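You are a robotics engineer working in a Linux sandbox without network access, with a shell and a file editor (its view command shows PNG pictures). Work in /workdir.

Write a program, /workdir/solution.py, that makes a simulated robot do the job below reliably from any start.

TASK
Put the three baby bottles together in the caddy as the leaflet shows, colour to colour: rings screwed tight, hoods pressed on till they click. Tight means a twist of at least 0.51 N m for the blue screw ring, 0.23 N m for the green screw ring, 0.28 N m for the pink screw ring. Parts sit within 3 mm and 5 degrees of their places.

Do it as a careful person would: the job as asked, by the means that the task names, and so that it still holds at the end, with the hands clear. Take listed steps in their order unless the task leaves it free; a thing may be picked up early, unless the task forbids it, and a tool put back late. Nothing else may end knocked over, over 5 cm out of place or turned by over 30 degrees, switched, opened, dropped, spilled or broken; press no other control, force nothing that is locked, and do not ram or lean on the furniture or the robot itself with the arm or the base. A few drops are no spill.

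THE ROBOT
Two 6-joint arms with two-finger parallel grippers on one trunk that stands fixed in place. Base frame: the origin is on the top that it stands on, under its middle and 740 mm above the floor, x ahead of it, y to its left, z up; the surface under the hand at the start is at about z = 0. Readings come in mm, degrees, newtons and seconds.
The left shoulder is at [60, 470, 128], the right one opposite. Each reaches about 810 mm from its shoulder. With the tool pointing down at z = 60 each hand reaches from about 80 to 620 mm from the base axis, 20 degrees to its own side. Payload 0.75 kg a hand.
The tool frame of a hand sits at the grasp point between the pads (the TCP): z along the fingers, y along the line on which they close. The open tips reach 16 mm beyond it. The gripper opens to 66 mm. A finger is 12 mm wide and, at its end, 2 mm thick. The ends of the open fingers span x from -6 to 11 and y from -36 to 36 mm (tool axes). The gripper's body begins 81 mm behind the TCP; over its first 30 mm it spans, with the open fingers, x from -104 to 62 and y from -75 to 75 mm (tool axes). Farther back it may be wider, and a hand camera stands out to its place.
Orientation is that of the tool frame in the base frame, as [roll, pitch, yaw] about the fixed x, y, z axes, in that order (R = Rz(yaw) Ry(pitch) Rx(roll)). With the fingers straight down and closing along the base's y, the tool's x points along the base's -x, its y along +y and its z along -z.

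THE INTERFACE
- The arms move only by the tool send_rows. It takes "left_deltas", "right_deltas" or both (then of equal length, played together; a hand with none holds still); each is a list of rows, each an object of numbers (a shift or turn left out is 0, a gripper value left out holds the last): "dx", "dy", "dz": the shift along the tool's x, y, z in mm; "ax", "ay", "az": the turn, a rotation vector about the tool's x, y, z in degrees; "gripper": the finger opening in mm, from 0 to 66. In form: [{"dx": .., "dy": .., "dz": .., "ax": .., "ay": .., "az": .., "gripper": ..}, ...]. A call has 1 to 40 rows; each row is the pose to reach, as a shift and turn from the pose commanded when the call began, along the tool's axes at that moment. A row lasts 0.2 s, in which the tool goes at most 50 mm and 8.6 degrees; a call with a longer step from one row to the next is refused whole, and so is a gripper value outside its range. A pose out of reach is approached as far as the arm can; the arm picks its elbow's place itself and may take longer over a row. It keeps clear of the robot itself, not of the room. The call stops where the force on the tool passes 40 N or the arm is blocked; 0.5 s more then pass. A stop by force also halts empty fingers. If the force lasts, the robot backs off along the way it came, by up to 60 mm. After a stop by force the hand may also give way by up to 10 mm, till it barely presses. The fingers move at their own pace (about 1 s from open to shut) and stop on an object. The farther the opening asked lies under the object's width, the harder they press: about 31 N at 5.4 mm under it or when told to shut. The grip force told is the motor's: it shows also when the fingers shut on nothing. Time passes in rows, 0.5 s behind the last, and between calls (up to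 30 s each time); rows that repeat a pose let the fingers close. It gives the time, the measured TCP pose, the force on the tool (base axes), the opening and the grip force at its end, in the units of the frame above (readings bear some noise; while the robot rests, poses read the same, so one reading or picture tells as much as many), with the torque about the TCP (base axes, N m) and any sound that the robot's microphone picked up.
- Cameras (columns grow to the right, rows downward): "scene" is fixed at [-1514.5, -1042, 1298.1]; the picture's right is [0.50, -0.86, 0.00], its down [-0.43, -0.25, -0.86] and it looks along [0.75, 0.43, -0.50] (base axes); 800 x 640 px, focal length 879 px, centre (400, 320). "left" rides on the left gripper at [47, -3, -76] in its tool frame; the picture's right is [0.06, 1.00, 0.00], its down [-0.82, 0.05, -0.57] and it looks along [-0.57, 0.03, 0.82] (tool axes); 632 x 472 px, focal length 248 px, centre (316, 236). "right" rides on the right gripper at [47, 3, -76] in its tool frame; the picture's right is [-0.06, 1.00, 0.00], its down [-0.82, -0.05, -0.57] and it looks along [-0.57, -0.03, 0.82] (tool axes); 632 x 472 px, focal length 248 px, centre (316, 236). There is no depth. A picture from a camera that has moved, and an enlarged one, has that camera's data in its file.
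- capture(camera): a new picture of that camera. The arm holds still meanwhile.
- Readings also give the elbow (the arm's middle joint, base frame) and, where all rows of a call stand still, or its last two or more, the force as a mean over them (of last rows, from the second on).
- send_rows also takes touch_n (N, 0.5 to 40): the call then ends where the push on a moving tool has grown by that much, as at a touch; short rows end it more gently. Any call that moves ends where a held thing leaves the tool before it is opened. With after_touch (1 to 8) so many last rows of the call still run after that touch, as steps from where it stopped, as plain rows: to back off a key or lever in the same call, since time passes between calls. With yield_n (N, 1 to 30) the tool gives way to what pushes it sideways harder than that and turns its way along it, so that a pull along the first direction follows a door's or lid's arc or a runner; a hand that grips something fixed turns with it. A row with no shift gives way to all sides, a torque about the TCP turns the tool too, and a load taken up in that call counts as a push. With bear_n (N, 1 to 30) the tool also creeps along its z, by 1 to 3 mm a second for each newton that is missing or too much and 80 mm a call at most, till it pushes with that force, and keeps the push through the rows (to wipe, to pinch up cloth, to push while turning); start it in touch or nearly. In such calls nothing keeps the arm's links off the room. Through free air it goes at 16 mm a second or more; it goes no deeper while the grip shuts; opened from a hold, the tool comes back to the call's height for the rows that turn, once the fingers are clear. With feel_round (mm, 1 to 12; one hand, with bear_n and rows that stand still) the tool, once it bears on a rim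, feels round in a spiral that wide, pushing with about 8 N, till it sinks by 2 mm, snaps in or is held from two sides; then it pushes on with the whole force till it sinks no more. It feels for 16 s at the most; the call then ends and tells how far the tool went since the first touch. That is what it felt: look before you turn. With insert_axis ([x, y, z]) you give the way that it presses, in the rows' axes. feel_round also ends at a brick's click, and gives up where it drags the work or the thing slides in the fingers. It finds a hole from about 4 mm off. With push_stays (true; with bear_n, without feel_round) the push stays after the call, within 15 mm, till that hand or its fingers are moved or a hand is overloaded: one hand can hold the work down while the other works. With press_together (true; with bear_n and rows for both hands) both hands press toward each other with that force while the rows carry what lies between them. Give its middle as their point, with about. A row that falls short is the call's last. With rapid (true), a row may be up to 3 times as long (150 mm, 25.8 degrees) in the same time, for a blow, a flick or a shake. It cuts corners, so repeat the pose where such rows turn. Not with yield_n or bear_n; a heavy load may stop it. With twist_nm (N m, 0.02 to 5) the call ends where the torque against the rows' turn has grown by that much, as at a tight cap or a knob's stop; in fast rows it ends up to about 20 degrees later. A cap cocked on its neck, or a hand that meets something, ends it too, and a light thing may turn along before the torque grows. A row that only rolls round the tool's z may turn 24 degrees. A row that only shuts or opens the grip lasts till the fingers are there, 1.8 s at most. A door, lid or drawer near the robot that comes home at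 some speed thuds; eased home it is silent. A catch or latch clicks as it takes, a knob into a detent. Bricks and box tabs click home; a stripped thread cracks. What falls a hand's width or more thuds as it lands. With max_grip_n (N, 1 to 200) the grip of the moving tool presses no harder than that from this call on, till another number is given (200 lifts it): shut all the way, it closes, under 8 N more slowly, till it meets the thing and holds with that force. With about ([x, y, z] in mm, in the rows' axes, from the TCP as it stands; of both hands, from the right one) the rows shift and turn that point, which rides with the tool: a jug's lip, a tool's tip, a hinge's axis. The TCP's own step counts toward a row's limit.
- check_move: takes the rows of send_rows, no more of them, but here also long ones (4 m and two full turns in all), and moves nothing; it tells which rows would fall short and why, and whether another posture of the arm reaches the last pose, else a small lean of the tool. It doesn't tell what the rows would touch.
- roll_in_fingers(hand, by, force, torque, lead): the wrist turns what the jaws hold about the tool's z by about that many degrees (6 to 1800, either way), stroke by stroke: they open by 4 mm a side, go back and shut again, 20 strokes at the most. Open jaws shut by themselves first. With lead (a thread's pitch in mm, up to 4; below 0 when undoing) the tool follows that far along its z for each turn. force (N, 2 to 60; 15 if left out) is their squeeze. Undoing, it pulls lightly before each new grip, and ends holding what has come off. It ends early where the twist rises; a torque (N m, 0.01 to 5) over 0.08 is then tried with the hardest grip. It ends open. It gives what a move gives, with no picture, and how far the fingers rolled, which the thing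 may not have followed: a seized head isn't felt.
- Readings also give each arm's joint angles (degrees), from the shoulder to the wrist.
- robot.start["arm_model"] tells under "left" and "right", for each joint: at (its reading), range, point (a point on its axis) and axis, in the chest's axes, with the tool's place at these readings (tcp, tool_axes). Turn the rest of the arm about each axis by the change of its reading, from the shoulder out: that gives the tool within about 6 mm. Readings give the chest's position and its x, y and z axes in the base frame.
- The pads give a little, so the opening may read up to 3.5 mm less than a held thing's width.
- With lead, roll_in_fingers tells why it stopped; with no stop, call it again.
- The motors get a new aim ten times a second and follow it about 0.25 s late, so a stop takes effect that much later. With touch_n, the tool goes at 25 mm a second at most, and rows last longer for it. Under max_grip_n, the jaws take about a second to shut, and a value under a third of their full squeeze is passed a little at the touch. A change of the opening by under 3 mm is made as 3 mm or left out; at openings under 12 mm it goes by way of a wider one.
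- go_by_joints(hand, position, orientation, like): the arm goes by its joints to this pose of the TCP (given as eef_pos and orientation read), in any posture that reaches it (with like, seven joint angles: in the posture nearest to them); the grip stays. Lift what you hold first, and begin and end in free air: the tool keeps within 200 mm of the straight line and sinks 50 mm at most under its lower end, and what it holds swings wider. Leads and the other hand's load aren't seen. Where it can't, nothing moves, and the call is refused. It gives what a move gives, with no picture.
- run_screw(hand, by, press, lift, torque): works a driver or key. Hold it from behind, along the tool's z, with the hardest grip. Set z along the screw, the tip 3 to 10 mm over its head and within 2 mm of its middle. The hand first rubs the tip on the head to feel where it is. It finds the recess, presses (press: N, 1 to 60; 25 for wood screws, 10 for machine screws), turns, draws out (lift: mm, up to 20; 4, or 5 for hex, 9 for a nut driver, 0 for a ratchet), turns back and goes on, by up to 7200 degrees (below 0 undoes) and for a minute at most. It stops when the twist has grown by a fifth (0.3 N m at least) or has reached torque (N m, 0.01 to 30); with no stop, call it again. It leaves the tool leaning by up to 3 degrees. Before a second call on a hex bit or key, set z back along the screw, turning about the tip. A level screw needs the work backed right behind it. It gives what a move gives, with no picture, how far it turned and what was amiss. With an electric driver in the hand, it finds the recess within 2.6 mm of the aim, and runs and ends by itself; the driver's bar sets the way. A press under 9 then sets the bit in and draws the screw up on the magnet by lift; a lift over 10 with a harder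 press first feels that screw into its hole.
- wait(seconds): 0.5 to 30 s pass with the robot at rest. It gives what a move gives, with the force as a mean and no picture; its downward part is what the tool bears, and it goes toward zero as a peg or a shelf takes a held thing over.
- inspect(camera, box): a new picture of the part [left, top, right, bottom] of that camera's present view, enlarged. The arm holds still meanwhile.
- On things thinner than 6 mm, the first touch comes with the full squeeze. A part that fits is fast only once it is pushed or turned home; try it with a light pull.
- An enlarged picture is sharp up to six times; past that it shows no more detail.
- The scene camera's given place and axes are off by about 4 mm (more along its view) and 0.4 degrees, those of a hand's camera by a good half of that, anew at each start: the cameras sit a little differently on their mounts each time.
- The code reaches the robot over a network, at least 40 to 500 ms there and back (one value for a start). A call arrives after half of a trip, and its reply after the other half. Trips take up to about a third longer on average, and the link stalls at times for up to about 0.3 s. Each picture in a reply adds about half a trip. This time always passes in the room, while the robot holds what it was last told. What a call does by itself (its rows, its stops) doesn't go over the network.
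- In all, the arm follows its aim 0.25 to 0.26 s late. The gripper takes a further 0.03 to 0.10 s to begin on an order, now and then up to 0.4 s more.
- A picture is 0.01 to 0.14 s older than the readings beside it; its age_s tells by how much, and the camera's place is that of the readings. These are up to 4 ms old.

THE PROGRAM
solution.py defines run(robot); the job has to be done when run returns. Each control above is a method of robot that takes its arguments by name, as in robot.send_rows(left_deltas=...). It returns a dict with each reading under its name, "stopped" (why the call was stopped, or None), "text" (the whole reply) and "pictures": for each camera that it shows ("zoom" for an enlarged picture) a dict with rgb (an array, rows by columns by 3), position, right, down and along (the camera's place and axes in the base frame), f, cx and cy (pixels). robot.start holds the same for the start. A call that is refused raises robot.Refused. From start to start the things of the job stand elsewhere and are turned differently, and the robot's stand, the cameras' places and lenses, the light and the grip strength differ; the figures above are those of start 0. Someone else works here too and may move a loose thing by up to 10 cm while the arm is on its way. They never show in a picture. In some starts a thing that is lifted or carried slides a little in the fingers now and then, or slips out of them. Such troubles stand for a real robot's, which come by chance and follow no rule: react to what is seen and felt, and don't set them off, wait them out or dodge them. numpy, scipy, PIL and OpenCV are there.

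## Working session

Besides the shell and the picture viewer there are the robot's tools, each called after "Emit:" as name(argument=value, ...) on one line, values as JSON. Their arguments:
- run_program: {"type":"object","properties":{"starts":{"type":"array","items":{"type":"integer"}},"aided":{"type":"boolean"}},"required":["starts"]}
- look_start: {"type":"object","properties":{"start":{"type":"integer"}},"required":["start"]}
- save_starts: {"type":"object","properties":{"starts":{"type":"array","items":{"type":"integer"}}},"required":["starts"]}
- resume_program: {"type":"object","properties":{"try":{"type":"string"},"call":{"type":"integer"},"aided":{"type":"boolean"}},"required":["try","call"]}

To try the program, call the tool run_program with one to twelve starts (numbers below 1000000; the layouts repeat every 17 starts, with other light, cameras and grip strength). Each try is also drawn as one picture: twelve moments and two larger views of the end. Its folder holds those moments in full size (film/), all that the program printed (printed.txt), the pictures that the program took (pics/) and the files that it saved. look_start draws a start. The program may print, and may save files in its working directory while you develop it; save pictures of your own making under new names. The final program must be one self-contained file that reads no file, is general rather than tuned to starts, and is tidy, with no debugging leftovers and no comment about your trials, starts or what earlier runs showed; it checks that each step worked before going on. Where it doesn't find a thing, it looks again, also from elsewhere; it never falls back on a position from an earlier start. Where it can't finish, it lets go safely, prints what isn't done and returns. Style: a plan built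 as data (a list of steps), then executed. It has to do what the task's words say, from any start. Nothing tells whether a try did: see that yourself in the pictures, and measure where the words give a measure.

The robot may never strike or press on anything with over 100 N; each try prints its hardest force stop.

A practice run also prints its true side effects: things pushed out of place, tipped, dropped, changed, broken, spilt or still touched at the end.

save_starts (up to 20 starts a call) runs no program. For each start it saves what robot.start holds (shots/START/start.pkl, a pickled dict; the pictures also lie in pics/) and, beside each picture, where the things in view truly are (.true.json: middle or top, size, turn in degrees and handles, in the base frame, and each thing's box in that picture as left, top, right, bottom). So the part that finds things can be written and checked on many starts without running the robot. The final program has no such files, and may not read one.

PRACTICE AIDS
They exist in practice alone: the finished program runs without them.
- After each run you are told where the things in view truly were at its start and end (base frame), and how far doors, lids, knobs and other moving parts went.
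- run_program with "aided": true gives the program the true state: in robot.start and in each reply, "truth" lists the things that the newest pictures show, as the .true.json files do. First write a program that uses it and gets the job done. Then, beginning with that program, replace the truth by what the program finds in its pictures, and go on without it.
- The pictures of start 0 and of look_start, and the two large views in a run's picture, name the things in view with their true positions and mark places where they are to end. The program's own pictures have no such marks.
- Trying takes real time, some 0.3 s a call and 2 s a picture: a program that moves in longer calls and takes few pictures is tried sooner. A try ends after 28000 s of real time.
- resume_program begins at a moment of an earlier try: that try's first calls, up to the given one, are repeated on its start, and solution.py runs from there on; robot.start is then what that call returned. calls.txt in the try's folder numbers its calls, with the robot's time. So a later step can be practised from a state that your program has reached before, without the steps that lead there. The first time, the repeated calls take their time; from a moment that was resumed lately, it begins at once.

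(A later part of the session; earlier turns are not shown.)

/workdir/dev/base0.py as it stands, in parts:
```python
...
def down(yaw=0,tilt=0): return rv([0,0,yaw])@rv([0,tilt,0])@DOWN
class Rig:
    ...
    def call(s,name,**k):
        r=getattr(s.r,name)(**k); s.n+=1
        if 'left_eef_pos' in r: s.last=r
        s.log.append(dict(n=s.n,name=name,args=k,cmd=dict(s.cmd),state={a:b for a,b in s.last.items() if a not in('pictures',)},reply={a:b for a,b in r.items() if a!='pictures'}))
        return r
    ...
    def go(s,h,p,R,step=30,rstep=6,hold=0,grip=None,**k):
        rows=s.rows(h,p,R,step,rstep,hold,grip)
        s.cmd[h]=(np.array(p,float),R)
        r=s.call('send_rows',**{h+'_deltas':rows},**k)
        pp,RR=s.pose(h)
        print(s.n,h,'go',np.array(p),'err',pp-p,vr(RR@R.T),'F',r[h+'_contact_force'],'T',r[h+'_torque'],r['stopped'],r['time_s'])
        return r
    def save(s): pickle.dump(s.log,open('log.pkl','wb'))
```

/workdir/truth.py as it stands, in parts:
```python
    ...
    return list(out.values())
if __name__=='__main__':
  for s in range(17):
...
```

View /workdir/pics/a.png

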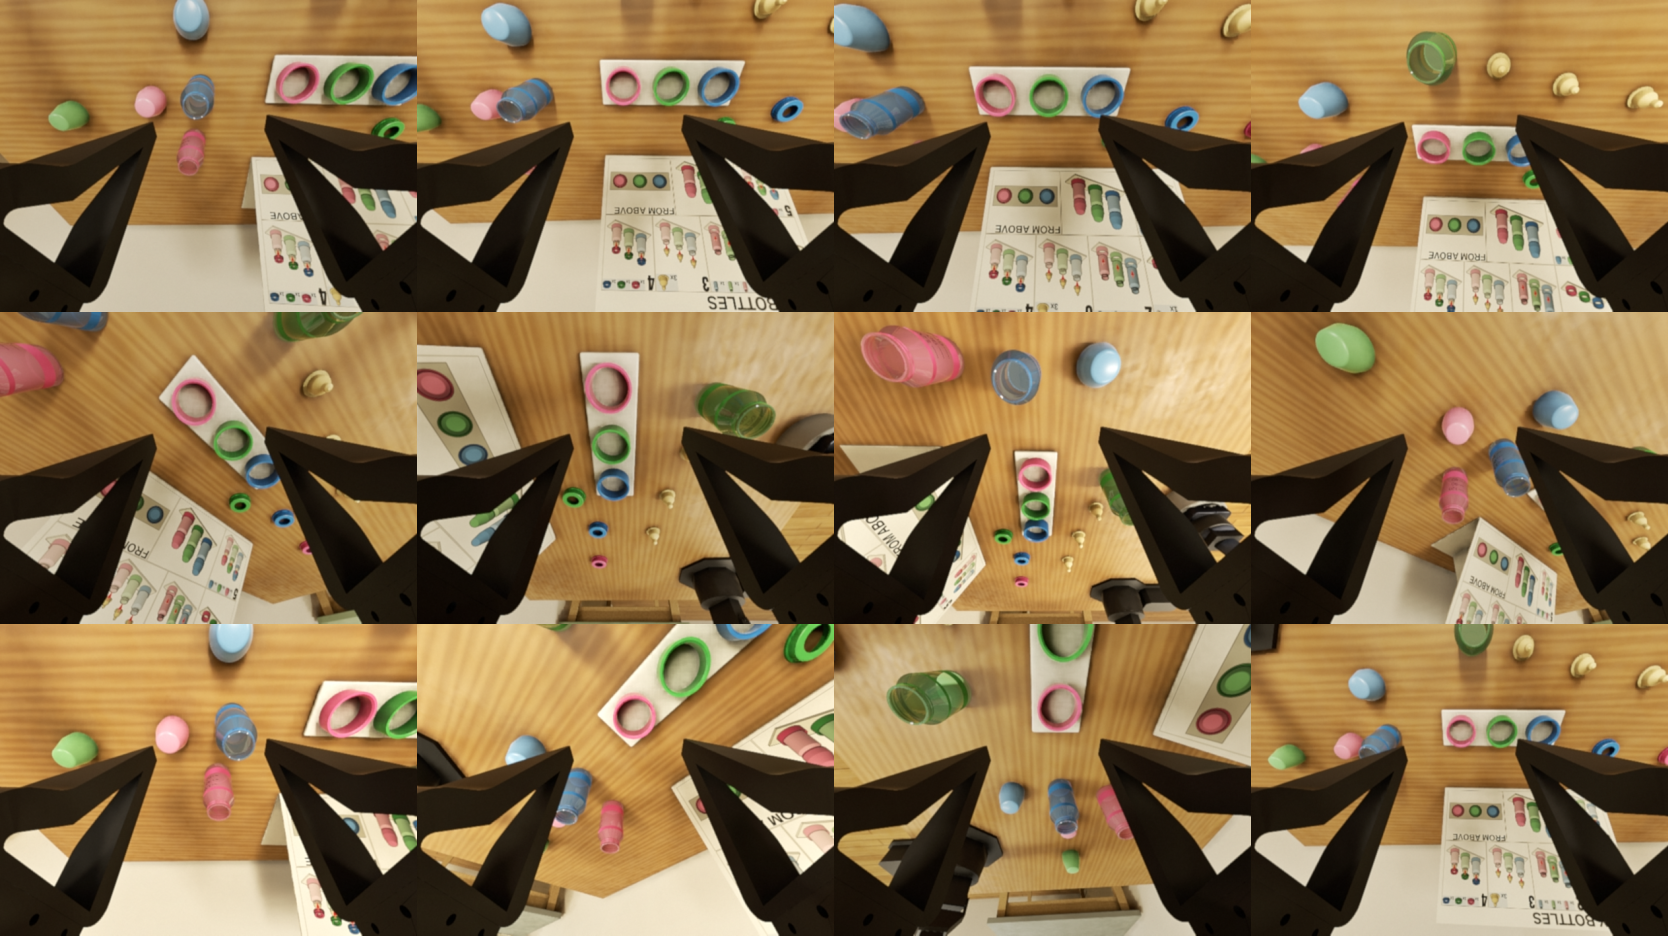

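```bash
cd /workdir; cat > dev/kin.py <<'E'
import numpy as np, pickle
from scipy.spatial.transform import Rotation as Rot
np.set_printoptions(precision=2,suppress=True,linewidth=170)
def rpy(o): return Rot.from_euler('xyz',o,degrees=True).as_matrix()
def rv(v): return Rot.from_rotvec(v,degrees=True).as_matrix()
def vr(R): return Rot.from_matrix(R).as_rotvec(degrees=True)
J6=[0,1,3,4,5,6]
class Kin:
    def __init__(s,start,h):
        m=start['arm_model'][h]
        c=np.array(start['chest position'])
        s.at=np.array(m['at'])[J6]; s.pt=np.array(m['point'])[J6]+c; s.ax=np.array(m['axis'])[J6]; s.ax/=np.linalg.norm(s.ax,axis=1)[:,None]
        s.tcp=np.array(m['tcp'])+c; s.R=Rot.from_matrix(np.array(m['tool_axes']).T).as_matrix()
    def fk(s,q,full=False):
        R=np.eye(3); t=np.zeros(3); P=[];A=[]
        for i in range(6):
            P.append(R@s.pt[i]+t);A.append(R@s.ax[i])
            Ri=rv(s.ax[i]*(q[i]-s.at[i]))
            t=t+R@(s.pt[i]-Ri@s.pt[i]); R=R@Ri
        p=R@s.tcp+t
        if full: return p,R@s.R,np.array(P),np.array(A)
        return p,R@s.R
    def jac(s,q):
        p,R,P,A=s.fk(q,True)
        return np.vstack([np.cross(A,p-P).T*np.pi/180,A.T])
    def ik(s,p,R,q):
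        q=np.array(q,float)
        for i in range(30):
            pp,RR=s.fk(q); e=np.r_[p-pp,vr(R@RR.T)]
            if np.abs(e).max()<1e-4:break
            q+=np.linalg.solve(s.jac(q),e)
        return q
E
cat > dev/a1.py <<'E'
from kin import *
st=pickle.load(open('../shots/14/start.pkl','rb'))
log=pickle.load(open('../runs/004_start14/log.pkl','rb'))
K={h:Kin(st,h) for h in('left','right')}
for h in K:
    k=K[h]; print(h,k.fk(np.zeros(6),True))
    q=np.array(st[h+'_joint angles'])[J6]; print(k.jac(q).T@np.r_[np.array(st[h+'_contact_force'])/1000*57.3,st[h+'_torque']])
prev={}
for l in log:
    if l['name']!='send_rows':continue
    h='left' if 'left_deltas' in l['args'] else 'right'
    k=K[h]; S=l['state']; q=np.array(S[h+'_joint angles'])[J6]
    p,R=k.fk(q); qc=k.ik(*l['cmd'][h],q)
    tau=k.jac(q).T@np.r_[np.array(S[h+'_contact_force'])/1000*57.3,S[h+'_torque']]
    print(l['n'],h[0],'fkerr',np.linalg.norm(p-S[h+'_eef_pos']).round(1),np.linalg.norm(vr(R@rpy(S[h+'_orientation']).T)).round(1),'dq',(q-prev.get(h,q)).round(1),'q-qc',q-qc,'tau',tau)
    prev[h]=q
E
cd dev; python3 a1.py
```

```text
left (array([119.18, 469.81, 927.91]), array([[ 1.,  0., -0.],
       [-0.,  1.,  0.],
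       [ 0., -0.,  1.]]), array([[ 59.8 , 469.8 ,  80.2 ],
       [ 59.8 , 469.8 , 128.2 ],
       [119.36, 469.82, 428.25],
       [119.28, 469.77, 628.22],
       [119.29, 469.74, 728.19],
       [119.27, 469.85, 833.  ]]), array([[ 0.,  0., -1.],
       [ 0.,  1.,  0.],
       [ 0.,  1., -0.],
       [ 0.,  0., -1.],
       [ 0.,  1., -0.],
       [ 0., -0., -1.]]))
[-0.1   0.05  0.19 -0.05  0.18  0.06]
right (array([ 119.36, -470.19,  927.94]), array([[ 1., -0., -0.],
       [ 0.,  1., -0.],
       [ 0.,  0.,  1.]]), array([[  59.8 , -470.2 ,   80.2 ],
       [  59.8 , -470.2 ,  128.2 ],
       [ 119.38, -470.2 ,  428.26],
       [ 119.38, -470.19,  628.2 ],
       [ 119.43, -470.18,  728.24],
       [ 119.42, -470.21,  833.04]]), array([[ 0.,  0.,  1.],
       [-0.,  1.,  0.],
       [-0.,  1., -0.],
       [ 0.,  0.,  1.],
       [-0.,  1.,  0.],
       [ 0., -0.,  1.]]))
[-0.3  -0.03 -0.05 -0.14 -0.01  0.05]
2 l fkerr 0.8 0.1 dq [0. 0. 0. 0. 0. 0.] q-qc [-0.    0.7  -0.43  0.58 -0.22 -0.06] tau [ 0.06 -0.23 -3.58  0.03 -2.44  0.01]
3 r fkerr 0.3 0.1 dq [0. 0. 0. 0. 0. 0.] q-qc [-0.09  1.24  0.39  0.07 -0.17 -0.15] tau [ 0.12  2.38  2.07  0.12 -0.39 -0.07]
5 r fkerr 0.4 0.1 dq [ 14.7  22.3 -31.2  -0.3   7.4  14.7] q-qc [ 0.09 -0.35  0.26 -0.24  0.07  0.03] tau [-0.06  2.47  5.4   0.12  3.11 -0.04]
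7 r fkerr 0.6 0.1 dq [  4.4  14.5 -15.5   0.    1.3   4.4] q-qc [ 0.14 -0.08 -0.11 -0.24  0.46  0.07] tau [-0.35  1.8   3.84 -0.04  3.18 -0.06]
9 r fkerr 0.4 0.1 dq [ 10.  -13.2  23.5  -0.2  -8.9  10. ] q-qc [-0.03  1.9  -0.89 -0.44  0.67 -0.09] tau [-0.25 -0.68 -5.11 -0.07 -3.64 -0.06]
11 r fkerr 0.6 0.1 dq [-14.1  -1.5   5.2   0.   -4.4 -59. ] q-qc [ 0.39  0.9  -0.25 -0.41  0.3   0.43] tau [-0.17 -0.62 -3.18  0.06 -1.97  0.01]
13 r fkerr 0.7 0.1 dq [ -0.3   0.    0.2   0.1  -0.1 -45.1] q-qc [ 0.08  0.9  -0.04 -0.28  0.21  0.32] tau [-0.08  0.75 -0.17 -0.09 -0.79 -0.01]
15 r fkerr 0.9 0.1 dq [-14.1 -22.2  28.1   0.1  -6.3 -14.4] q-qc [ 0.48  1.02 -0.65 -0.17  0.3   0.42] tau [ 0.29 -0.39 -4.22  0.08 -2.3   0.01]
17 r fkerr 0.7 0.1 dq [-26.6 -14.6  14.1   0.5   0.   18. ] q-qc [ 0.11  0.67 -0.32  0.32 -0.19 -0.35] tau [ 0.27 -0.11 -3.48  0.26 -2.32 -0.03]
19 r fkerr 0.4 0.1 dq [18.9  6.9 -6.7 -0.4 -0.3 64.1] q-qc [-0.   -0.8   0.63 -0.13  0.24 -0.26] tau [-0.18  0.96  4.06 -0.01  2.32  0.03]
21 r fkerr 0.7 0.0 dq [ 21.8  28.3 -34.9  -0.3   6.3  67. ] q-qc [ 0.09 -0.67  0.51 -0.45 -0.03  0.04] tau [-0.19  1.93  5.23  0.03  2.9  -0.04]
23 r fkerr 0.4 0.1 dq [ 0.   0.2 -0.1  0.2  0.  44.7] q-qc [ 0.09 -0.46  0.39 -0.23  0.01 -0.27] tau [ 0.06  0.61  3.34 -0.1   2.26 -0.03]
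25 r fkerr 0.4 0.0 dq [  5.8  -0.4 -16.6  -0.2  18.7 -83.5] q-qc [ 0.11  1.1   0.36 -0.44  0.12  0.44] tau [-0.27  2.89  2.98 -0.2   0.65  0.1 ]
27 r fkerr 0.1 0.1 dq [-22.9  -0.7  -1.2   0.4   0.3 -23. ] q-qc [-0.14 -0.29  0.19 -0.03  0.07  0.09] tau [ 0.13  1.77  4.96 -0.01  3.19  0.09]
29 r fkerr 0.5 0.1 dq [ 17.1   1.2  20.5   0.  -22.4  16.9] q-qc [ 0.09 -0.52 -0.49 -0.04  0.29  0.14] tau [ 0.03 -2.19 -2.21  0.1  -0.33 -0.01]
31 r fkerr 0.4 0.1 dq [ 0.   0.1  0.1 -0.1 -0.1  0. ] q-qc [ 0.31 -0.64 -0.06 -0.14  0.08  0.36] tau [ 0.23 -1.81 -1.58  0.2  -0.06  0.05]
32 r fkerr 0.4 0.0 dq [-0.2  0.3  0.   0.   0.  -0.2] q-qc [ 0.33 -0.57  0.27 -0.14 -0.03  0.37] tau [0.1  0.14 2.36 0.15 1.79 0.02]
33 r fkerr 0.5 0.1 dq [-0.3  0.1 -0.1  0.   0.  -0.3] q-qc [ 0.24 -0.7   0.51 -0.14 -0.14  0.29] tau [0.3  0.4  2.75 0.24 1.99 0.04]
34 r fkerr 0.5 0.1 dq [-0.2  0.2 -0.1  0.   0.  -0.3] q-qc [ 0.26 -0.73  0.75 -0.14 -0.25  0.2 ] tau [-0.11  1.51  5.04  0.02  2.99 -0.02]
35 r fkerr 0.9 0.1 dq [-0.1  0.  -0.1  0.   0.1  0. ] q-qc [-0.06 -0.5   0.31 -0.14 -0.04 -0.01] tau [-0.05 -0.25  0.51  0.03  0.53  0.  ]
36 r fkerr 0.3 0.1 dq [ 0.1  0.1  0.   0.  -0.1  0.1] q-qc [-0.17 -0.17 -0.03 -0.14 -0.03 -0.13] tau [-0.4  -0.49 -0.2  -0.11  0.12 -0.01]
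37 r fkerr 0.4 0.1 dq [0.3 0.  0.1 0.  0.  0.3] q-qc [-0.09  0.06 -0.26 -0.14  0.08 -0.04] tau [-0.47 -1.97 -3.06 -0.17 -1.19 -0.05]
38 r fkerr 0.3 0.1 dq [0.3 0.  0.2 0.  0.  0.2] q-qc [-0.01  0.28 -0.39 -0.14  0.19 -0.06] tau [-0.5  -1.62 -3.18 -0.19 -1.4  -0.02]
39 r fkerr 0.8 0.0 dq [ 0.2 -0.1  0.6  0.  -0.2  0.3] q-qc [-0.02  0.4  -0.12 -0.14  0.09  0.02] tau [ 0.08 -1.24 -3.75  0.09 -2.06 -0.02]
40 r fkerr 0.7 0.0 dq [0.2 0.  0.  0.  0.  0.2] q-qc [-0.04  0.62 -0.44 -0.14  0.2   0.  ] tau [-0.41 -1.48 -3.76 -0.1  -1.97 -0.  ]
41 r fkerr 0.6 0.1 dq [ 0.3  0.   0.3  0.  -0.1  0.2] q-qc [ 0.04  0.84 -0.46 -0.14  0.2  -0.02] tau [-0.16 -1.14 -4.04 -0.02 -2.3  -0.  ]
42 r fkerr 0.4 0.1 dq [ 0.1  0.   0.3  0.  -0.1  0.2] q-qc [-0.09  1.05 -0.48 -0.14  0.2  -0.04] tau [ 0.21 -0.63 -3.91  0.17 -2.49 -0.01]
43 r fkerr 0.7 0.1 dq [0.2 0.  0.1 0.  0.  0.1] q-qc [-0.02  0.71  0.13 -0.14  0.04 -0.08] tau [-0.62  0.18 -1.05 -0.23 -0.78 -0.02]
44 r fkerr 0.8 0.1 dq [0.2 0.  0.  0.  0.  0.2] q-qc [ 0.04  0.37  0.63 -0.14 -0.12 -0.02] tau [-0.34  2.3   4.   -0.11  1.81 -0.03]
45 r fkerr 0.5 0.1 dq [ 0.   0.  -0.6  0.   0.1  0. ] q-qc [-0.1   0.02  0.55 -0.14 -0.19 -0.15] tau [-0.29  1.84  4.34 -0.07  2.18 -0.04]
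46 r fkerr 0.4 0.1 dq [ 0.2  0.  -0.4  0.   0.1  0.3] q-qc [-0.03 -0.33  0.66 -0.14 -0.26  0.01] tau [-0.14  1.86  4.83  0.04  2.63  0.01]
47 r fkerr 0.6 0.1 dq [ 0.1  0.1 -0.5  0.   0.1  0.1] q-qc [-0.07 -0.58  0.69 -0.14 -0.33 -0.02] tau [-0.39  1.65  5.13 -0.1   2.93 -0.04]
48 r fkerr 0.7 0.1 dq [ 0.   0.  -0.1  0.   0.   0. ] q-qc [ 0.07 -0.23  0.06 -0.14 -0.16  0.11] tau [0.05 0.68 2.39 0.11 1.42 0.01]
49 r fkerr 0.3 0.1 dq [0.  0.1 0.  0.  0.  0. ] q-qc [ 0.2   0.22 -0.45 -0.14  0.01  0.25] tau [ 0.32 -1.   -2.42  0.22 -1.31  0.03]
50 r fkerr 0.4 0.1 dq [-0.2  0.   0.5  0.   0.  -0.2] q-qc [ 0.14  0.57 -0.47 -0.14  0.18  0.18] tau [ 0.14 -0.83 -2.99  0.2  -1.68  0.04]
51 r fkerr 0.7 0.1 dq [-0.1  0.   0.5  0.  -0.1 -0.1] q-qc [ 0.18  0.91 -0.47 -0.14  0.24  0.22] tau [ 0.05 -1.25 -3.98  0.06 -2.19 -0.02]
52 r fkerr 0.5 0.1 dq [-0.1 -0.1  0.4  0.  -0.1 -0.1] q-qc [ 0.21  1.15 -0.58 -0.14  0.3   0.26] tau [ 0.   -1.17 -4.7   0.05 -2.79  0.02]
53 r fkerr 0.8 0.1 dq [-0.1  0.   0.6  0.  -0.2 -0.2] q-qc [ 0.25  1.5  -0.48 -0.14  0.25  0.2 ] tau [ 0.14 -0.75 -4.64  0.12 -2.95 -0.  ]
54 r fkerr 0.8 0.1 dq [-0.2 -0.4  0.7  0.  -0.3 -0.1] q-qc [ 0.2   1.44 -0.27 -0.14  0.11  0.24] tau [ 0.44 -0.83 -5.29  0.24 -3.42  0.02]
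55 r fkerr 0.7 0.1 dq [-0.1 -0.1  0.1  0.   0.  -0.1] q-qc [ 0.24  1.68 -0.66 -0.14  0.26  0.28] tau [ 0.23 -0.73 -5.11  0.17 -3.32  0.03]
56 r fkerr 0.7 0.1 dq [ 0.  -0.2  0.1  0.   0.  -0.1] q-qc [ 0.24  1.51 -0.22 -0.14 -0.11  0.18] tau [ 0.15 -0.07 -3.83  0.14 -3.05  0.02]
57 r fkerr 1.0 0.1 dq [ 0.  -0.1  0.   0.   0.1  0. ] q-qc [ 0.24  1.43  0.12 -0.14 -0.38  0.18] tau [ 0.01  1.04 -2.19  0.04 -2.51 -0.02]
58 r fkerr 0.6 0.1 dq [-0.1  0.   0.   0.   0.5  0. ] q-qc [ 0.14  1.46  0.47 -0.14 -0.25  0.18] tau [ 0.06  2.53  1.8   0.08 -0.19  0.01]
59 r fkerr 0.2 0.1 dq [ 0.   0.  -0.1  0.   0.2  0. ] q-qc [ 0.14  1.48  0.72 -0.14 -0.42  0.18] tau [ 0.18  3.36  2.58  0.15 -0.07 -0.  ]
60 r fkerr 0.7 0.1 dq [ 0.  -0.1 -0.3  0.   0.5  0. ] q-qc [ 0.14  1.4   0.77 -0.14 -0.3   0.18] tau [ 0.15  3.34  2.61  0.11 -0.04 -0.01]
61 r fkerr 0.4 0.1 dq [ 0.   0.  -0.5  0.   0.4  0. ] q-qc [ 0.14  1.42  0.62 -0.14 -0.27  0.18] tau [-0.05  2.74  2.2   0.03 -0.02  0.03]
62 r fkerr 0.2 0.1 dq [ 0.   0.  -0.1  0.   0.1  0. ] q-qc [ 0.14  1.4   0.17 -0.14  0.2   0.18] tau [ 0.32  1.46  0.38  0.18 -0.37  0.03]
63 r fkerr 0.1 0.1 dq [ 0.   0.   0.   0.  -0.3  0. ] q-qc [ 0.14  1.38 -0.18 -0.14  0.28  0.18] tau [ 0.12 -0.05 -3.86  0.07 -2.71 -0.  ]
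64 r fkerr 0.7 0.1 dq [ 0.  -0.1  0.   0.  -0.3  0. ] q-qc [ 0.14  1.26 -0.53 -0.14  0.35  0.18] tau [-0.26 -0.59 -4.39 -0.08 -2.84  0.04]
65 r fkerr 0.5 0.1 dq [ 0.   0.   0.4  0.  -0.4  0. ] q-qc [ 0.14  1.23 -0.48 -0.14  0.32  0.18] tau [ 0.11 -0.96 -4.5   0.09 -2.72  0.01]
66 r fkerr 0.5 0.1 dq [ 0.   0.   0.5  0.  -0.4  0. ] q-qc [ 0.14  1.21 -0.32 -0.14  0.29  0.18] tau [ 0.18 -0.5  -4.42  0.11 -2.91  0.02]
67 r fkerr 0.8 0.1 dq [ 0.   0.   0.3  0.  -0.3  0. ] q-qc [ 0.14  1.18 -0.36 -0.14  0.36  0.18] tau [-0.18 -0.74 -4.41 -0.09 -2.75 -0.  ]
68 r fkerr 0.6 0.1 dq [ 0.  -0.1  0.4  0.  -0.5  0. ] q-qc [ 0.14  1.04 -0.29 -0.14  0.23  0.18] tau [-0.21 -1.2  -4.57 -0.08 -2.63 -0.  ]
69 r fkerr 0.7 0.1 dq [ 0.   0.   0.4  0.  -0.4  0. ] q-qc [ 0.14  1.01 -0.23 -0.14  0.2   0.18] tau [ 0.37 -0.63 -4.19  0.22 -2.64  0.02]
72 r fkerr 0.4 0.1 dq [-30.7 -31.7  20.6   0.3  10.1 -30.8] q-qc [ 0.33  0.78 -0.59  0.18 -0.23  0.28] tau [ 0.12 -0.26 -3.78  0.02 -2.51  0.05]
73 l fkerr 0.4 0.1 dq [15.5  9.1 -9.9 -0.1  0.  15.5] q-qc [-0.46 -0.91  0.32  0.47 -0.15 -0.52] tau [-0.07  0.99  4.39 -0.01  2.29 -0.02]
75 l fkerr 0.8 0.1 dq [ 14.9  23.7 -31.   -0.4   7.3  14.8] q-qc [-0.09 -1.08  0.33  0.07  0.02 -0.26] tau [ 0.22  1.72  4.93  0.2   3.16 -0.03]
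77 l fkerr 0.3 0.1 dq [  4.3  14.2 -14.7  -0.1   0.7   4.3] q-qc [-0.15 -1.07  0.7  -0.03 -0.15 -0.32] tau [ 0.39  2.53  5.75  0.21  4.42 -0.09]
79 l fkerr 0.4 0.1 dq [ 10.4 -12.8  23.1  -0.3  -8.7  10.4] q-qc [ 0.07  1.27 -0.42 -0.34  0.22 -0.09] tau [-0.11 -0.42 -4.38 -0.01 -3.24 -0.04]
81 l fkerr 0.5 0.1 dq [-14.5  -1.    4.8   0.4  -4.  -59.2] q-qc [ 0.11  0.77 -0.16  0.09  0.25  0.25] tau [ 0.25 -0.95 -3.46  0.2  -2.07  0.04]
83 l fkerr 1.0 0.1 dq [  0.   -0.1   0.    0.    0.  -44.9] q-qc [ 0.1   0.66 -0.16  0.12  0.25  0.34] tau [-0.17  0.33 -1.68 -0.02 -1.45  0.03]
85 l fkerr 0.3 0.1 dq [-14.6 -22.2  28.4   0.1  -6.3 -14.7] q-qc [ 0.03  0.76 -0.42  0.23  0.32  0.17] tau [ 0.17 -0.26 -3.93  0.07 -2.21  0.02]
87 l fkerr 0.3 0.1 dq [-7.5 -6.3  6.4  0.3 -0.6 82. ] q-qc [-0.25  0.34 -0.13  0.48 -0.05 -0.61] tau [ 0.16  0.08 -3.55 -0.01 -2.03 -0.07]
89 l fkerr 0.5 0.1 dq [ 22.   26.6 -33.5  -0.3   6.   67.1] q-qc [ 0.01 -1.21  1.11  0.16 -0.59 -0.25] tau [-0.05  1.68  5.07  0.05  2.89 -0.04]
91 l fkerr 0.3 0.1 dq [ 0.   0.6 -1.1 -0.2  0.9 45. ] q-qc [ 0.   -0.61 -0.   -0.02  0.33 -0.26] tau [-0.07  0.92  3.23  0.03  2.03 -0.06]
93 l fkerr 0.5 0.0 dq [  5.9  -0.8 -16.1  -0.1  18.2 -83.7] q-qc [ 0.12  0.58  0.43 -0.14 -0.04  0.25] tau [-0.01  2.53  2.72 -0.02  0.65  0.03]
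95 l fkerr 0.8 0.1 dq [ -5.8   1.3  24.    0.1 -27.3  -6. ] q-qc [ 0.11 -0.94 -0.46 -0.03  0.37  0.06] tau [ 0.19 -2.33 -2.36  0.01 -0.35  0.03]
```

```bash
cd /workdir; cat >> dev/base0.py <<'E'
def proj(c,P):
    d=np.asarray(P,float)-c['position']; z=d@c['along']
    return np.stack([c['cx']+c['f']*(d@c['right'])/z,c['cy']+c['f']*(d@c['down'])/z],-1)
def box(c,P,r):
    u=proj(c,P); z=(np.asarray(P)-c['position'])@c['along']; s=c['f']*r/z
    H,W=c['rgb'].shape[:2]
    return [int(max(0,u[0]-s*1.25)),int(max(0,u[1]-s)),int(min(W,u[0]+s*1.25)),int(min(H,u[1]+s))]
E
cat dev/base0.py > solution.py; cat >> solution.py <<'E'
def run(robot):
    g=Rig(robot)
    c=robot.start['pictures']['scene']
    g.go('left',[300,300,230],down(-60))
    g.go('right',[300,-300,250],down(30))
    g.call('inspect',camera='scene',box=box(c,[300,300,330],190))
    g.call('inspect',camera='scene',box=box(c,[300,-300,350],190))
    g.go('left',[300,300,230],down(30))
    g.go('right',[300,-300,250],down(-60))
    g.call('inspect',camera='scene',box=box(c,[300,300,330],190))
    g.call('inspect',camera='scene',box=box(c,[300,-300,350],190))
    g.call('inspect',camera='scene',box=box(c,[0,0,350],420))
    g.call('inspect',camera='scene',box=box(c,[330,-40,50],150))
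    g.call('inspect',camera='scene',box=box(c,[620,80,130],250))
    # close-ups
    for h,P,yaw,tilt,d in [('left',[422,284,15],0,-30,25),('left',[390,170,8],0,-30,30),('left',[390,170,8],0,0,30),('right',[315,-468,25],0,-30,50),('right',[380,-363,75],0,-30,70),('right',[329,-119,20],60,0,50)]:
        R=down(yaw,tilt); p=np.array(P)-R[:,2]*d
        g.go(h,[p[0],p[1],230],R); g.go(h,p,R,step=20,hold=1)
        c=g.call('capture',camera=h)['pictures'][h]
        g.call('inspect',camera=h,box=box(c,P,42))
        g.go(h,[p[0],p[1],230],R)
    g.save()
E
```

```text
(no output)
```

Emit:
run_program(starts=[2], aided=true)

```text
start 2: the program ran to its end; ended at 61 s after 41 calls; force stops 0; side effects: none; picture: runs/005_start2/film.png
truly, at the start (base frame, mm): bottle caddy middle [329.0, -37.0, 17.0], turned -89.0 degrees; blue baby bottle middle [68.0, -242.0, 53.0], turned 71.0 degrees; bottle teat middle [422.0, 284.0, 20.0], turned -22.0 degrees; green baby bottle middle [293.0, -240.0, 53.0], turned -98.0 degrees; bottle teat middle [303.0, 145.0, 20.0], turned 51.0 degrees; pink baby bottle middle [380.0, -363.0, 53.0], turned -108.0 degrees; bottle teat middle [243.0, 321.0, 20.0], turned -62.0 degrees; blue screw ring middle [436.0, 10.0, 8.0], turned 123.0 degrees; blue bottle hood middle [211.0, 37.0, 26.0], turned 52.0 degrees; green screw ring middle [390.0, 170.0, 8.0], turned -171.0 degrees; green bottle hood middle [315.0, -468.0, 26.0], turned -9.0 degrees; pink screw ring middle [212.0, 126.0, 8.0], turned -71.0 degrees; pink bottle hood middle [172.0, -257.0, 26.0], turned -63.0 degrees; baby bottle leaflet middle [621.0, 75.0, 133.0], turned -96.0 degrees
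truly, at the end (base frame, mm): bottle caddy middle [329.0, -37.0, 17.0], turned -89.0 degrees; blue baby bottle middle [68.0, -242.0, 53.0], turned 71.0 degrees; bottle teat middle [422.0, 284.0, 20.0], turned -22.0 degrees; green baby bottle middle [293.0, -240.0, 53.0], turned -98.0 degrees; bottle teat middle [303.0, 145.0, 20.0], turned 51.0 degrees; pink baby bottle middle [380.0, -363.0, 53.0], turned -108.0 degrees; bottle teat middle [243.0, 321.0, 20.0], turned -62.0 degrees; blue screw ring middle [436.0, 10.0, 8.0], turned 123.0 degrees; blue bottle hood middle [211.0, 37.0, 26.0], turned 52.0 degrees; green screw ring middle [390.0, 170.0, 8.0], turned -171.0 degrees; green bottle hood middle [315.0, -468.0, 26.0], turned -9.0 degrees; pink screw ring middle [212.0, 126.0, 8.0], turned -71.0 degrees; pink bottle hood middle [172.0, -257.0, 26.0], turned -63.0 degrees; baby bottle leaflet middle [621.0, 75.0, 133.0], turned -96.0 degrees
6.1] T [-0.26, 0.22, -0.01] None 4.8
5 left go [300 300 230] err [ 1.1 -0.3 -2. ] [-0.2   0.35 -0.3 ] F [6.8, -3.7, 4.2] T [0.1, 0.27, -0.02] None 9.3
6 right go [ 300 -300  250] err [ 0.4  0.6 -3.3] [-0.17  0.48  0.5 ] F [3.0, 2.0, -0.7] T [-0.01, -0.1, 0.05] None 13.1
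12 left go [409.5 284.  230. ] err [-2.9 -0.6  6.9] [-1.12 -0.11  0.35] F [0.1, -0.7, 5.1] T [0.07, 0.23, 0.08] None 17.3
13 left go [409.5  284.    36.65] err [ 1.8  -2.7   7.55] [-0.95 -0.41  0.35] F [1.4, -1.8, 5.3] T [0.21, 0.16, 0.18] None 20.3
16 left go [409.5 284.  230. ] err [-0.3  0.2 -9.4] [0.26 0.9  0.15] F [0.8, -0.9, -6.1] T [-0.06, -0.22, -0.03] None 23.2
17 left go [375. 170. 230.] err [-1.9  3.2  3. ] [-0.61 -0.2  -0.05] F [-5.1, 8.9, -5.0] T [-0.22, -0.05, -0.1] None 24.7
18 left go [375.   170.    33.98] err [ 0.9  -2.5   8.02] [-0.86 -0.6  -0.  ] F [0.6, -2.5, 5.4] T [0.19, 0.1, 0.18] None 27.7
21 left go [375. 170. 230.] err [  1.4   0.6 -11.2] [0.87 0.5  0.2 ] F [1.6, -1.1, -6.0] T [-0.1, -0.18, -0.08] None 30.6
22 left go [390. 170. 230.] err [-1.9  1.2  3.7] [-0.4 -0.6 -0.1] F [-10.6, 8.6, -6.3] T [-0.09, -0.2, -0.02] None 32.3
23 left go [390. 170.  38.] err [ 1.2 -3.6  8.1] [-0.8 -0.6 -0.2] F [0.6, -2.3, 4.1] T [0.27, 0.15, -0.05] None 35.3
26 left go [390. 170. 230.] err [  0.3  -1.1 -10.5] [ 0.6  0.9 -0.1] F [-1.0, 1.1, -6.4] T [-0.06, -0.24, -0.03] None 38.2
27 right go [ 290. -468.  230.] err [-0.4  0.3 -1.1] [0.78 0.1  0.15] F [6.3, 1.1, 5.8] T [-0.08, 0.31, 0.0] None 41.4
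28 right go [ 290.  -468.    68.3] err [0.8 2.  3.1] [ 0.86 -0.6   0.  ] F [-0.8, -1.8, 7.9] T [0.03, 0.35, -0.01] None 44.2
31 right go [ 290. -468.  230.] err [-1.4 -0.4 -7.5] [0.79 0.9  0.04] F [2.7, 1.9, -5.9] T [-0.03, -0.24, 0.03] None 46.9
32 right go [ 345. -363.  230.] err [-5.5 -3.  -1.8] [ 0.52  0.4  -0.1 ] F [-6.2, -4.3, -4.2] T [-0.11, 0.31, -0.1] None 48.4
33 right go [ 345.   -363.    135.62] err [-0.3   0.5   5.08] [ 0.86 -0.5  -0.1 ] F [-0.2, -0.9, 7.1] T [-0.12, 0.27, -0.15] None 50.4
36 right go [ 345. -363.  230.] err [-1.   0.  -7.9] [-0.09  1.   -0.05] F [1.7, 0.4, -7.4] T [0.11, -0.23, 0.04] None 52.7
37 right go [ 329. -119.  230.] err [ 0.3 -3.1  2.1] [ 0.14 -0.55 -0.4 ] F [-8.2, -12.4, -7.1] T [0.15, -0.24, -0.06] None 55.8
38 right go [ 329. -119.   70.] err [1.6 1.2 7.3] [ 0.49 -0.75 -0.  ] F [2.2, 1.8, 5.6] T [-0.3, 0.16, 0.02] None 58.4
41 right go [ 329. -119.  230.] err [  1.6   0.7 -12. ] [-1.22  0.48 -0.2 ] F [-1.2, -1.8, -6.0] T [0.16, -0.2, 0.0] None 61.0
```

```bash
cd /workdir; cat > mont.py <<'E'
import cv2,numpy as np,sys
def mont(fs,cols=2,w=800,out='/workdir/pics/a.png'):
    ims=[]
    for f in fs:
        im=cv2.imread(f) if isinstance(f,str) else f
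        h=int(w*.8); s=min(w/im.shape[1],h/im.shape[0])
        im=cv2.resize(im,None,fx=s,fy=s,interpolation=cv2.INTER_AREA if s<1 else cv2.INTER_CUBIC)
        c=np.zeros((h,w,3),np.uint8); c[:im.shape[0],:im.shape[1]]=im[:h,:w]
        if isinstance(f,str): cv2.putText(c,f.split('/')[-1][:-4],(4,16),0,.5,(255,255,0),1)
        ims.append(c)
    while len(ims)%cols: ims.append(np.zeros_like(ims[0]))
    cv2.imwrite(out,np.vstack([np.hstack(ims[i:i+cols]) for i in range(0,len(ims),cols)]))
if __name__=='__main__':
    mont(sys.argv[4:],int(sys.argv[2]),int(sys.argv[3]),'/workdir/pics/'+sys.argv[1]+'.png')
E
P=runs/005_start2/pics; ls $P/*.png; python3 mont.py a 3 600 $P/00[3478]_zoom.png $P/009_zoom.png $P/011_zoom.png;  python3 mont.py b 3 632 $P/0{15,20,25,30,35,40}_zoom.png
```

```text
runs/005_start2/pics/000_left.png
runs/005_start2/pics/000_right.png
runs/005_start2/pics/000_scene.png
runs/005_start2/pics/003_zoom.png
runs/005_start2/pics/005_zoom.png
runs/005_start2/pics/009_zoom.png
runs/005_start2/pics/010_zoom.png
runs/005_start2/pics/011_zoom.png
runs/005_start2/pics/012_zoom.png
runs/005_start2/pics/013_zoom.png
runs/005_start2/pics/017_left.png
runs/005_start2/pics/018_zoom.png
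runs/005_start2/pics/023_left.png
runs/005_start2/pics/024_zoom.png
runs/005_start2/pics/029_left.png
runs/005_start2/pics/030_zoom.png
runs/005_start2/pics/035_right.png
runs/005_start2/pics/036_zoom.png
runs/005_start2/pics/041_right.png
runs/005_start2/pics/042_zoom.png
runs/005_start2/pics/048_right.png
runs/005_start2/pics/049_zoom.png[ WARN:0@0.009] global loadsave.cpp:275 findDecoder imread_('runs/005_start2/pics/015_zoom.png'): can't open/read file: check file path/integrity
Traceback (most recent call last):
  File "/workdir/mont.py", line 14, in <module>
    mont(sys.argv[4:],int(sys.argv[2]),int(sys.argv[3]),'/workdir/pics/'+sys.argv[1]+'.png')
    ~~~~^^^^^^^^^^^^^^^^^^^^^^^^^^^^^^^^^^^^^^^^^^^^^^^^^^^^^^^^^^^^^^^^^^^^^^^^^^^^^^^^^^^^
  File "/workdir/mont.py", line 6, in mont
    h=int(w*.8); s=min(w/im.shape[1],h/im.shape[0])
                         ^^^^^^^^
AttributeError: 'NoneType' object has no attribute 'shape'
```

View /workdir/pics/a.png

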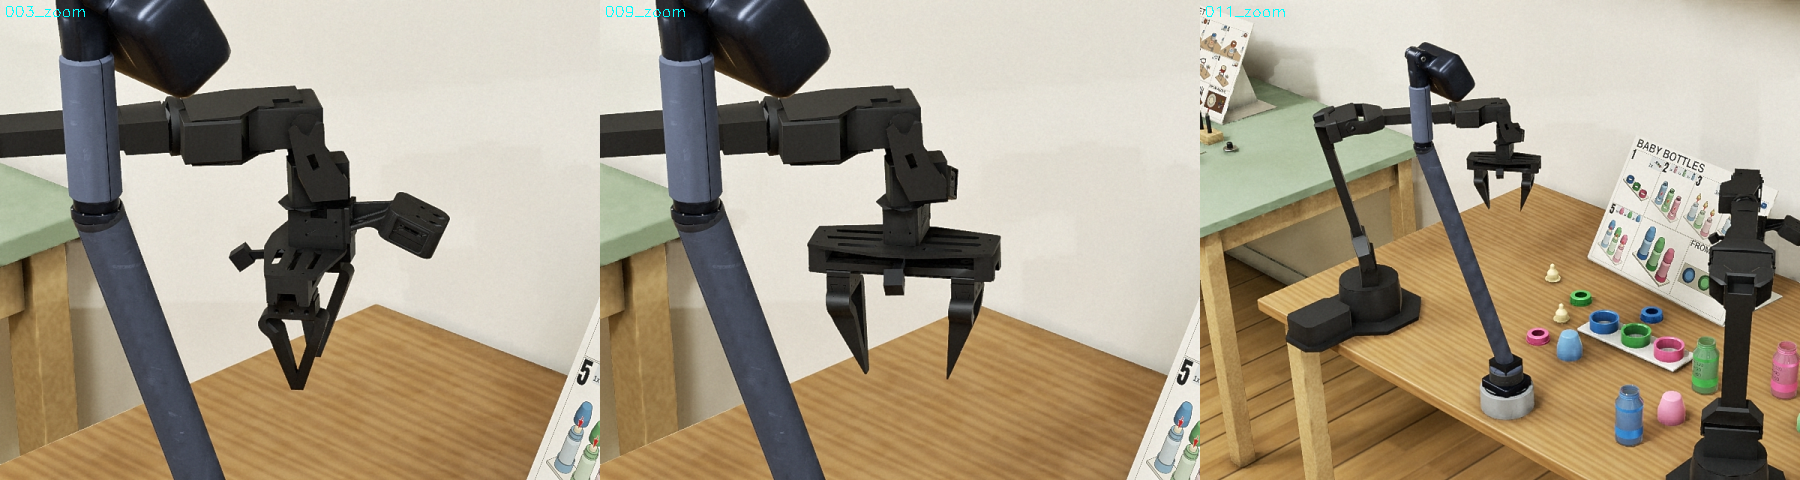

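View /workdir/pics/b.png

```text
The path /workdir/pics/b.png does not exist. Please provide a valid path.
```

```bash
cd /workdir; P=runs/005_start2/pics; python3 mont.py b 3 632 $P/0{18,24,30,36,42,49}_zoom.png; cat runs/005_start2/calls.txt | head -20; cp $P/012_zoom.png pics/c.png
```

```text
1 2.9 s send_rows
2 4.8 s send_rows
3 5.1 s inspect
4 5.5 s inspect
5 9.3 s send_rows
6 13.1 s send_rows
7 13.3 s inspect
8 13.7 s inspect
9 14.1 s inspect
10 14.5 s inspect
11 14.8 s inspect
12 17.3 s send_rows
13 20.3 s send_rows
14 20.5 s capture
15 20.9 s inspect
16 23.2 s send_rows
17 24.7 s send_rows
18 27.7 s send_rows
19 27.9 s capture
20 28.3 s inspect
```

View /workdir/pics/b.png

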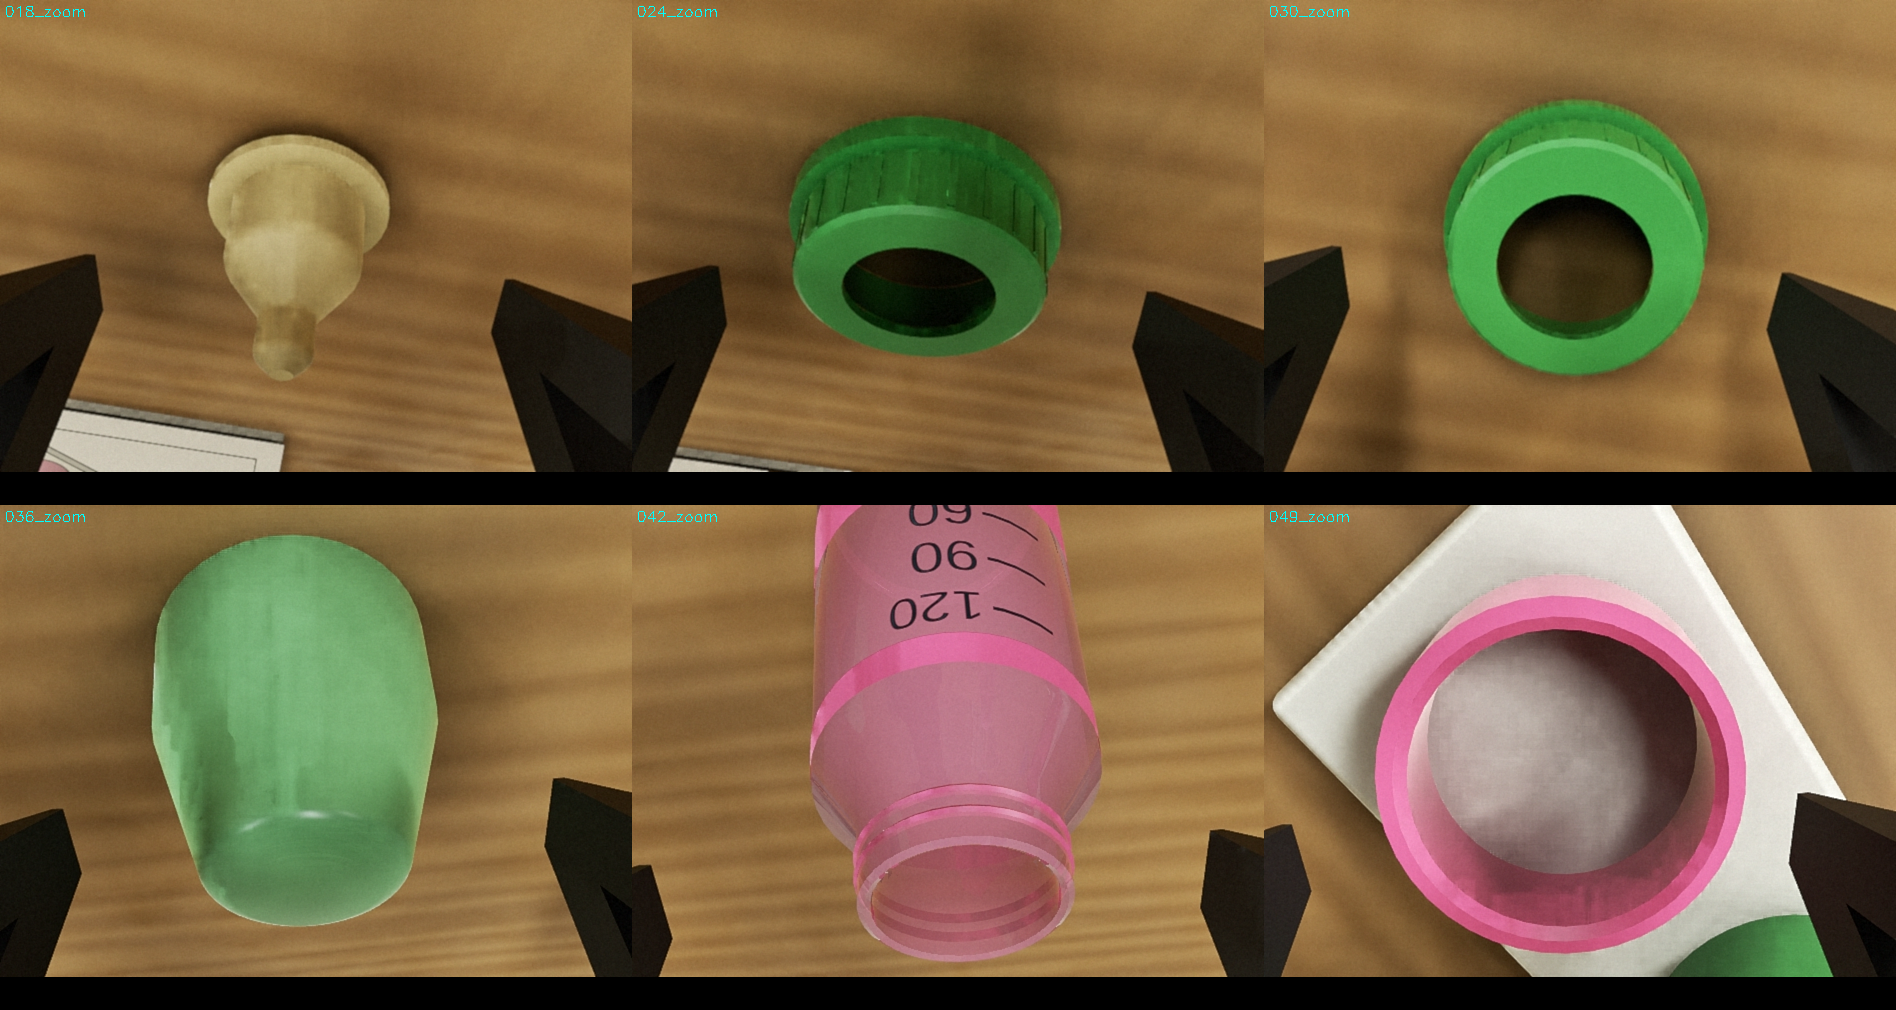

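View /workdir/pics/c.png

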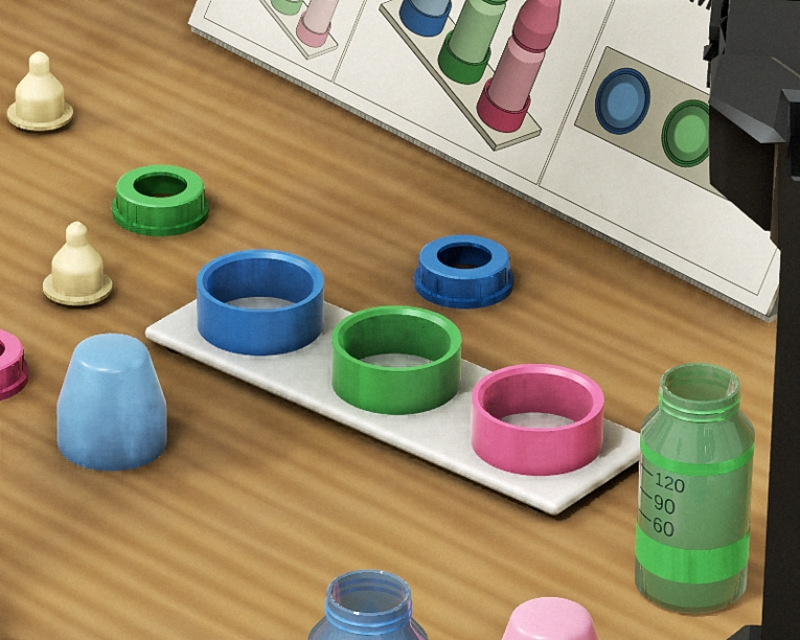

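```bash
cd /workdir; python3 - <<'E'
import cv2,json,numpy as np
from mont import mont
im=cv2.imread('runs/005_start2/pics/012_zoom.png'); c=json.load(open('runs/005_start2/pics/012_zoom.json')); print(c)
def crop(x,y,r): return cv2.resize(im[max(0,y-r):y+r,max(0,x-r):x+r],None,fx=600/(2*r),fy=600/(2*r),interpolation=cv2.INTER_CUBIC)
mont([crop(77,265,50),crop(160,200,60),crop(112,400,80),crop(397,360,80),crop(697,420,75),crop(690,490,130)],3,600)
ims=[cv2.imread(f'shots/{s}/pics/000_scene.png') for s in range(17)]
mont(ims,5,400,'pics/b.png')
E
```

```text
{'position': [-1394.2, -1473.7, 1339.0], 'right': [0.6673, -0.7448, 0.0], 'down': [-0.3592, -0.3218, -0.8761], 'along': [0.6525, 0.5846, -0.4822], 'f': 5516.5, 'cx': 227.5, 'cy': 219.6, 'age_s': 0.097}
```

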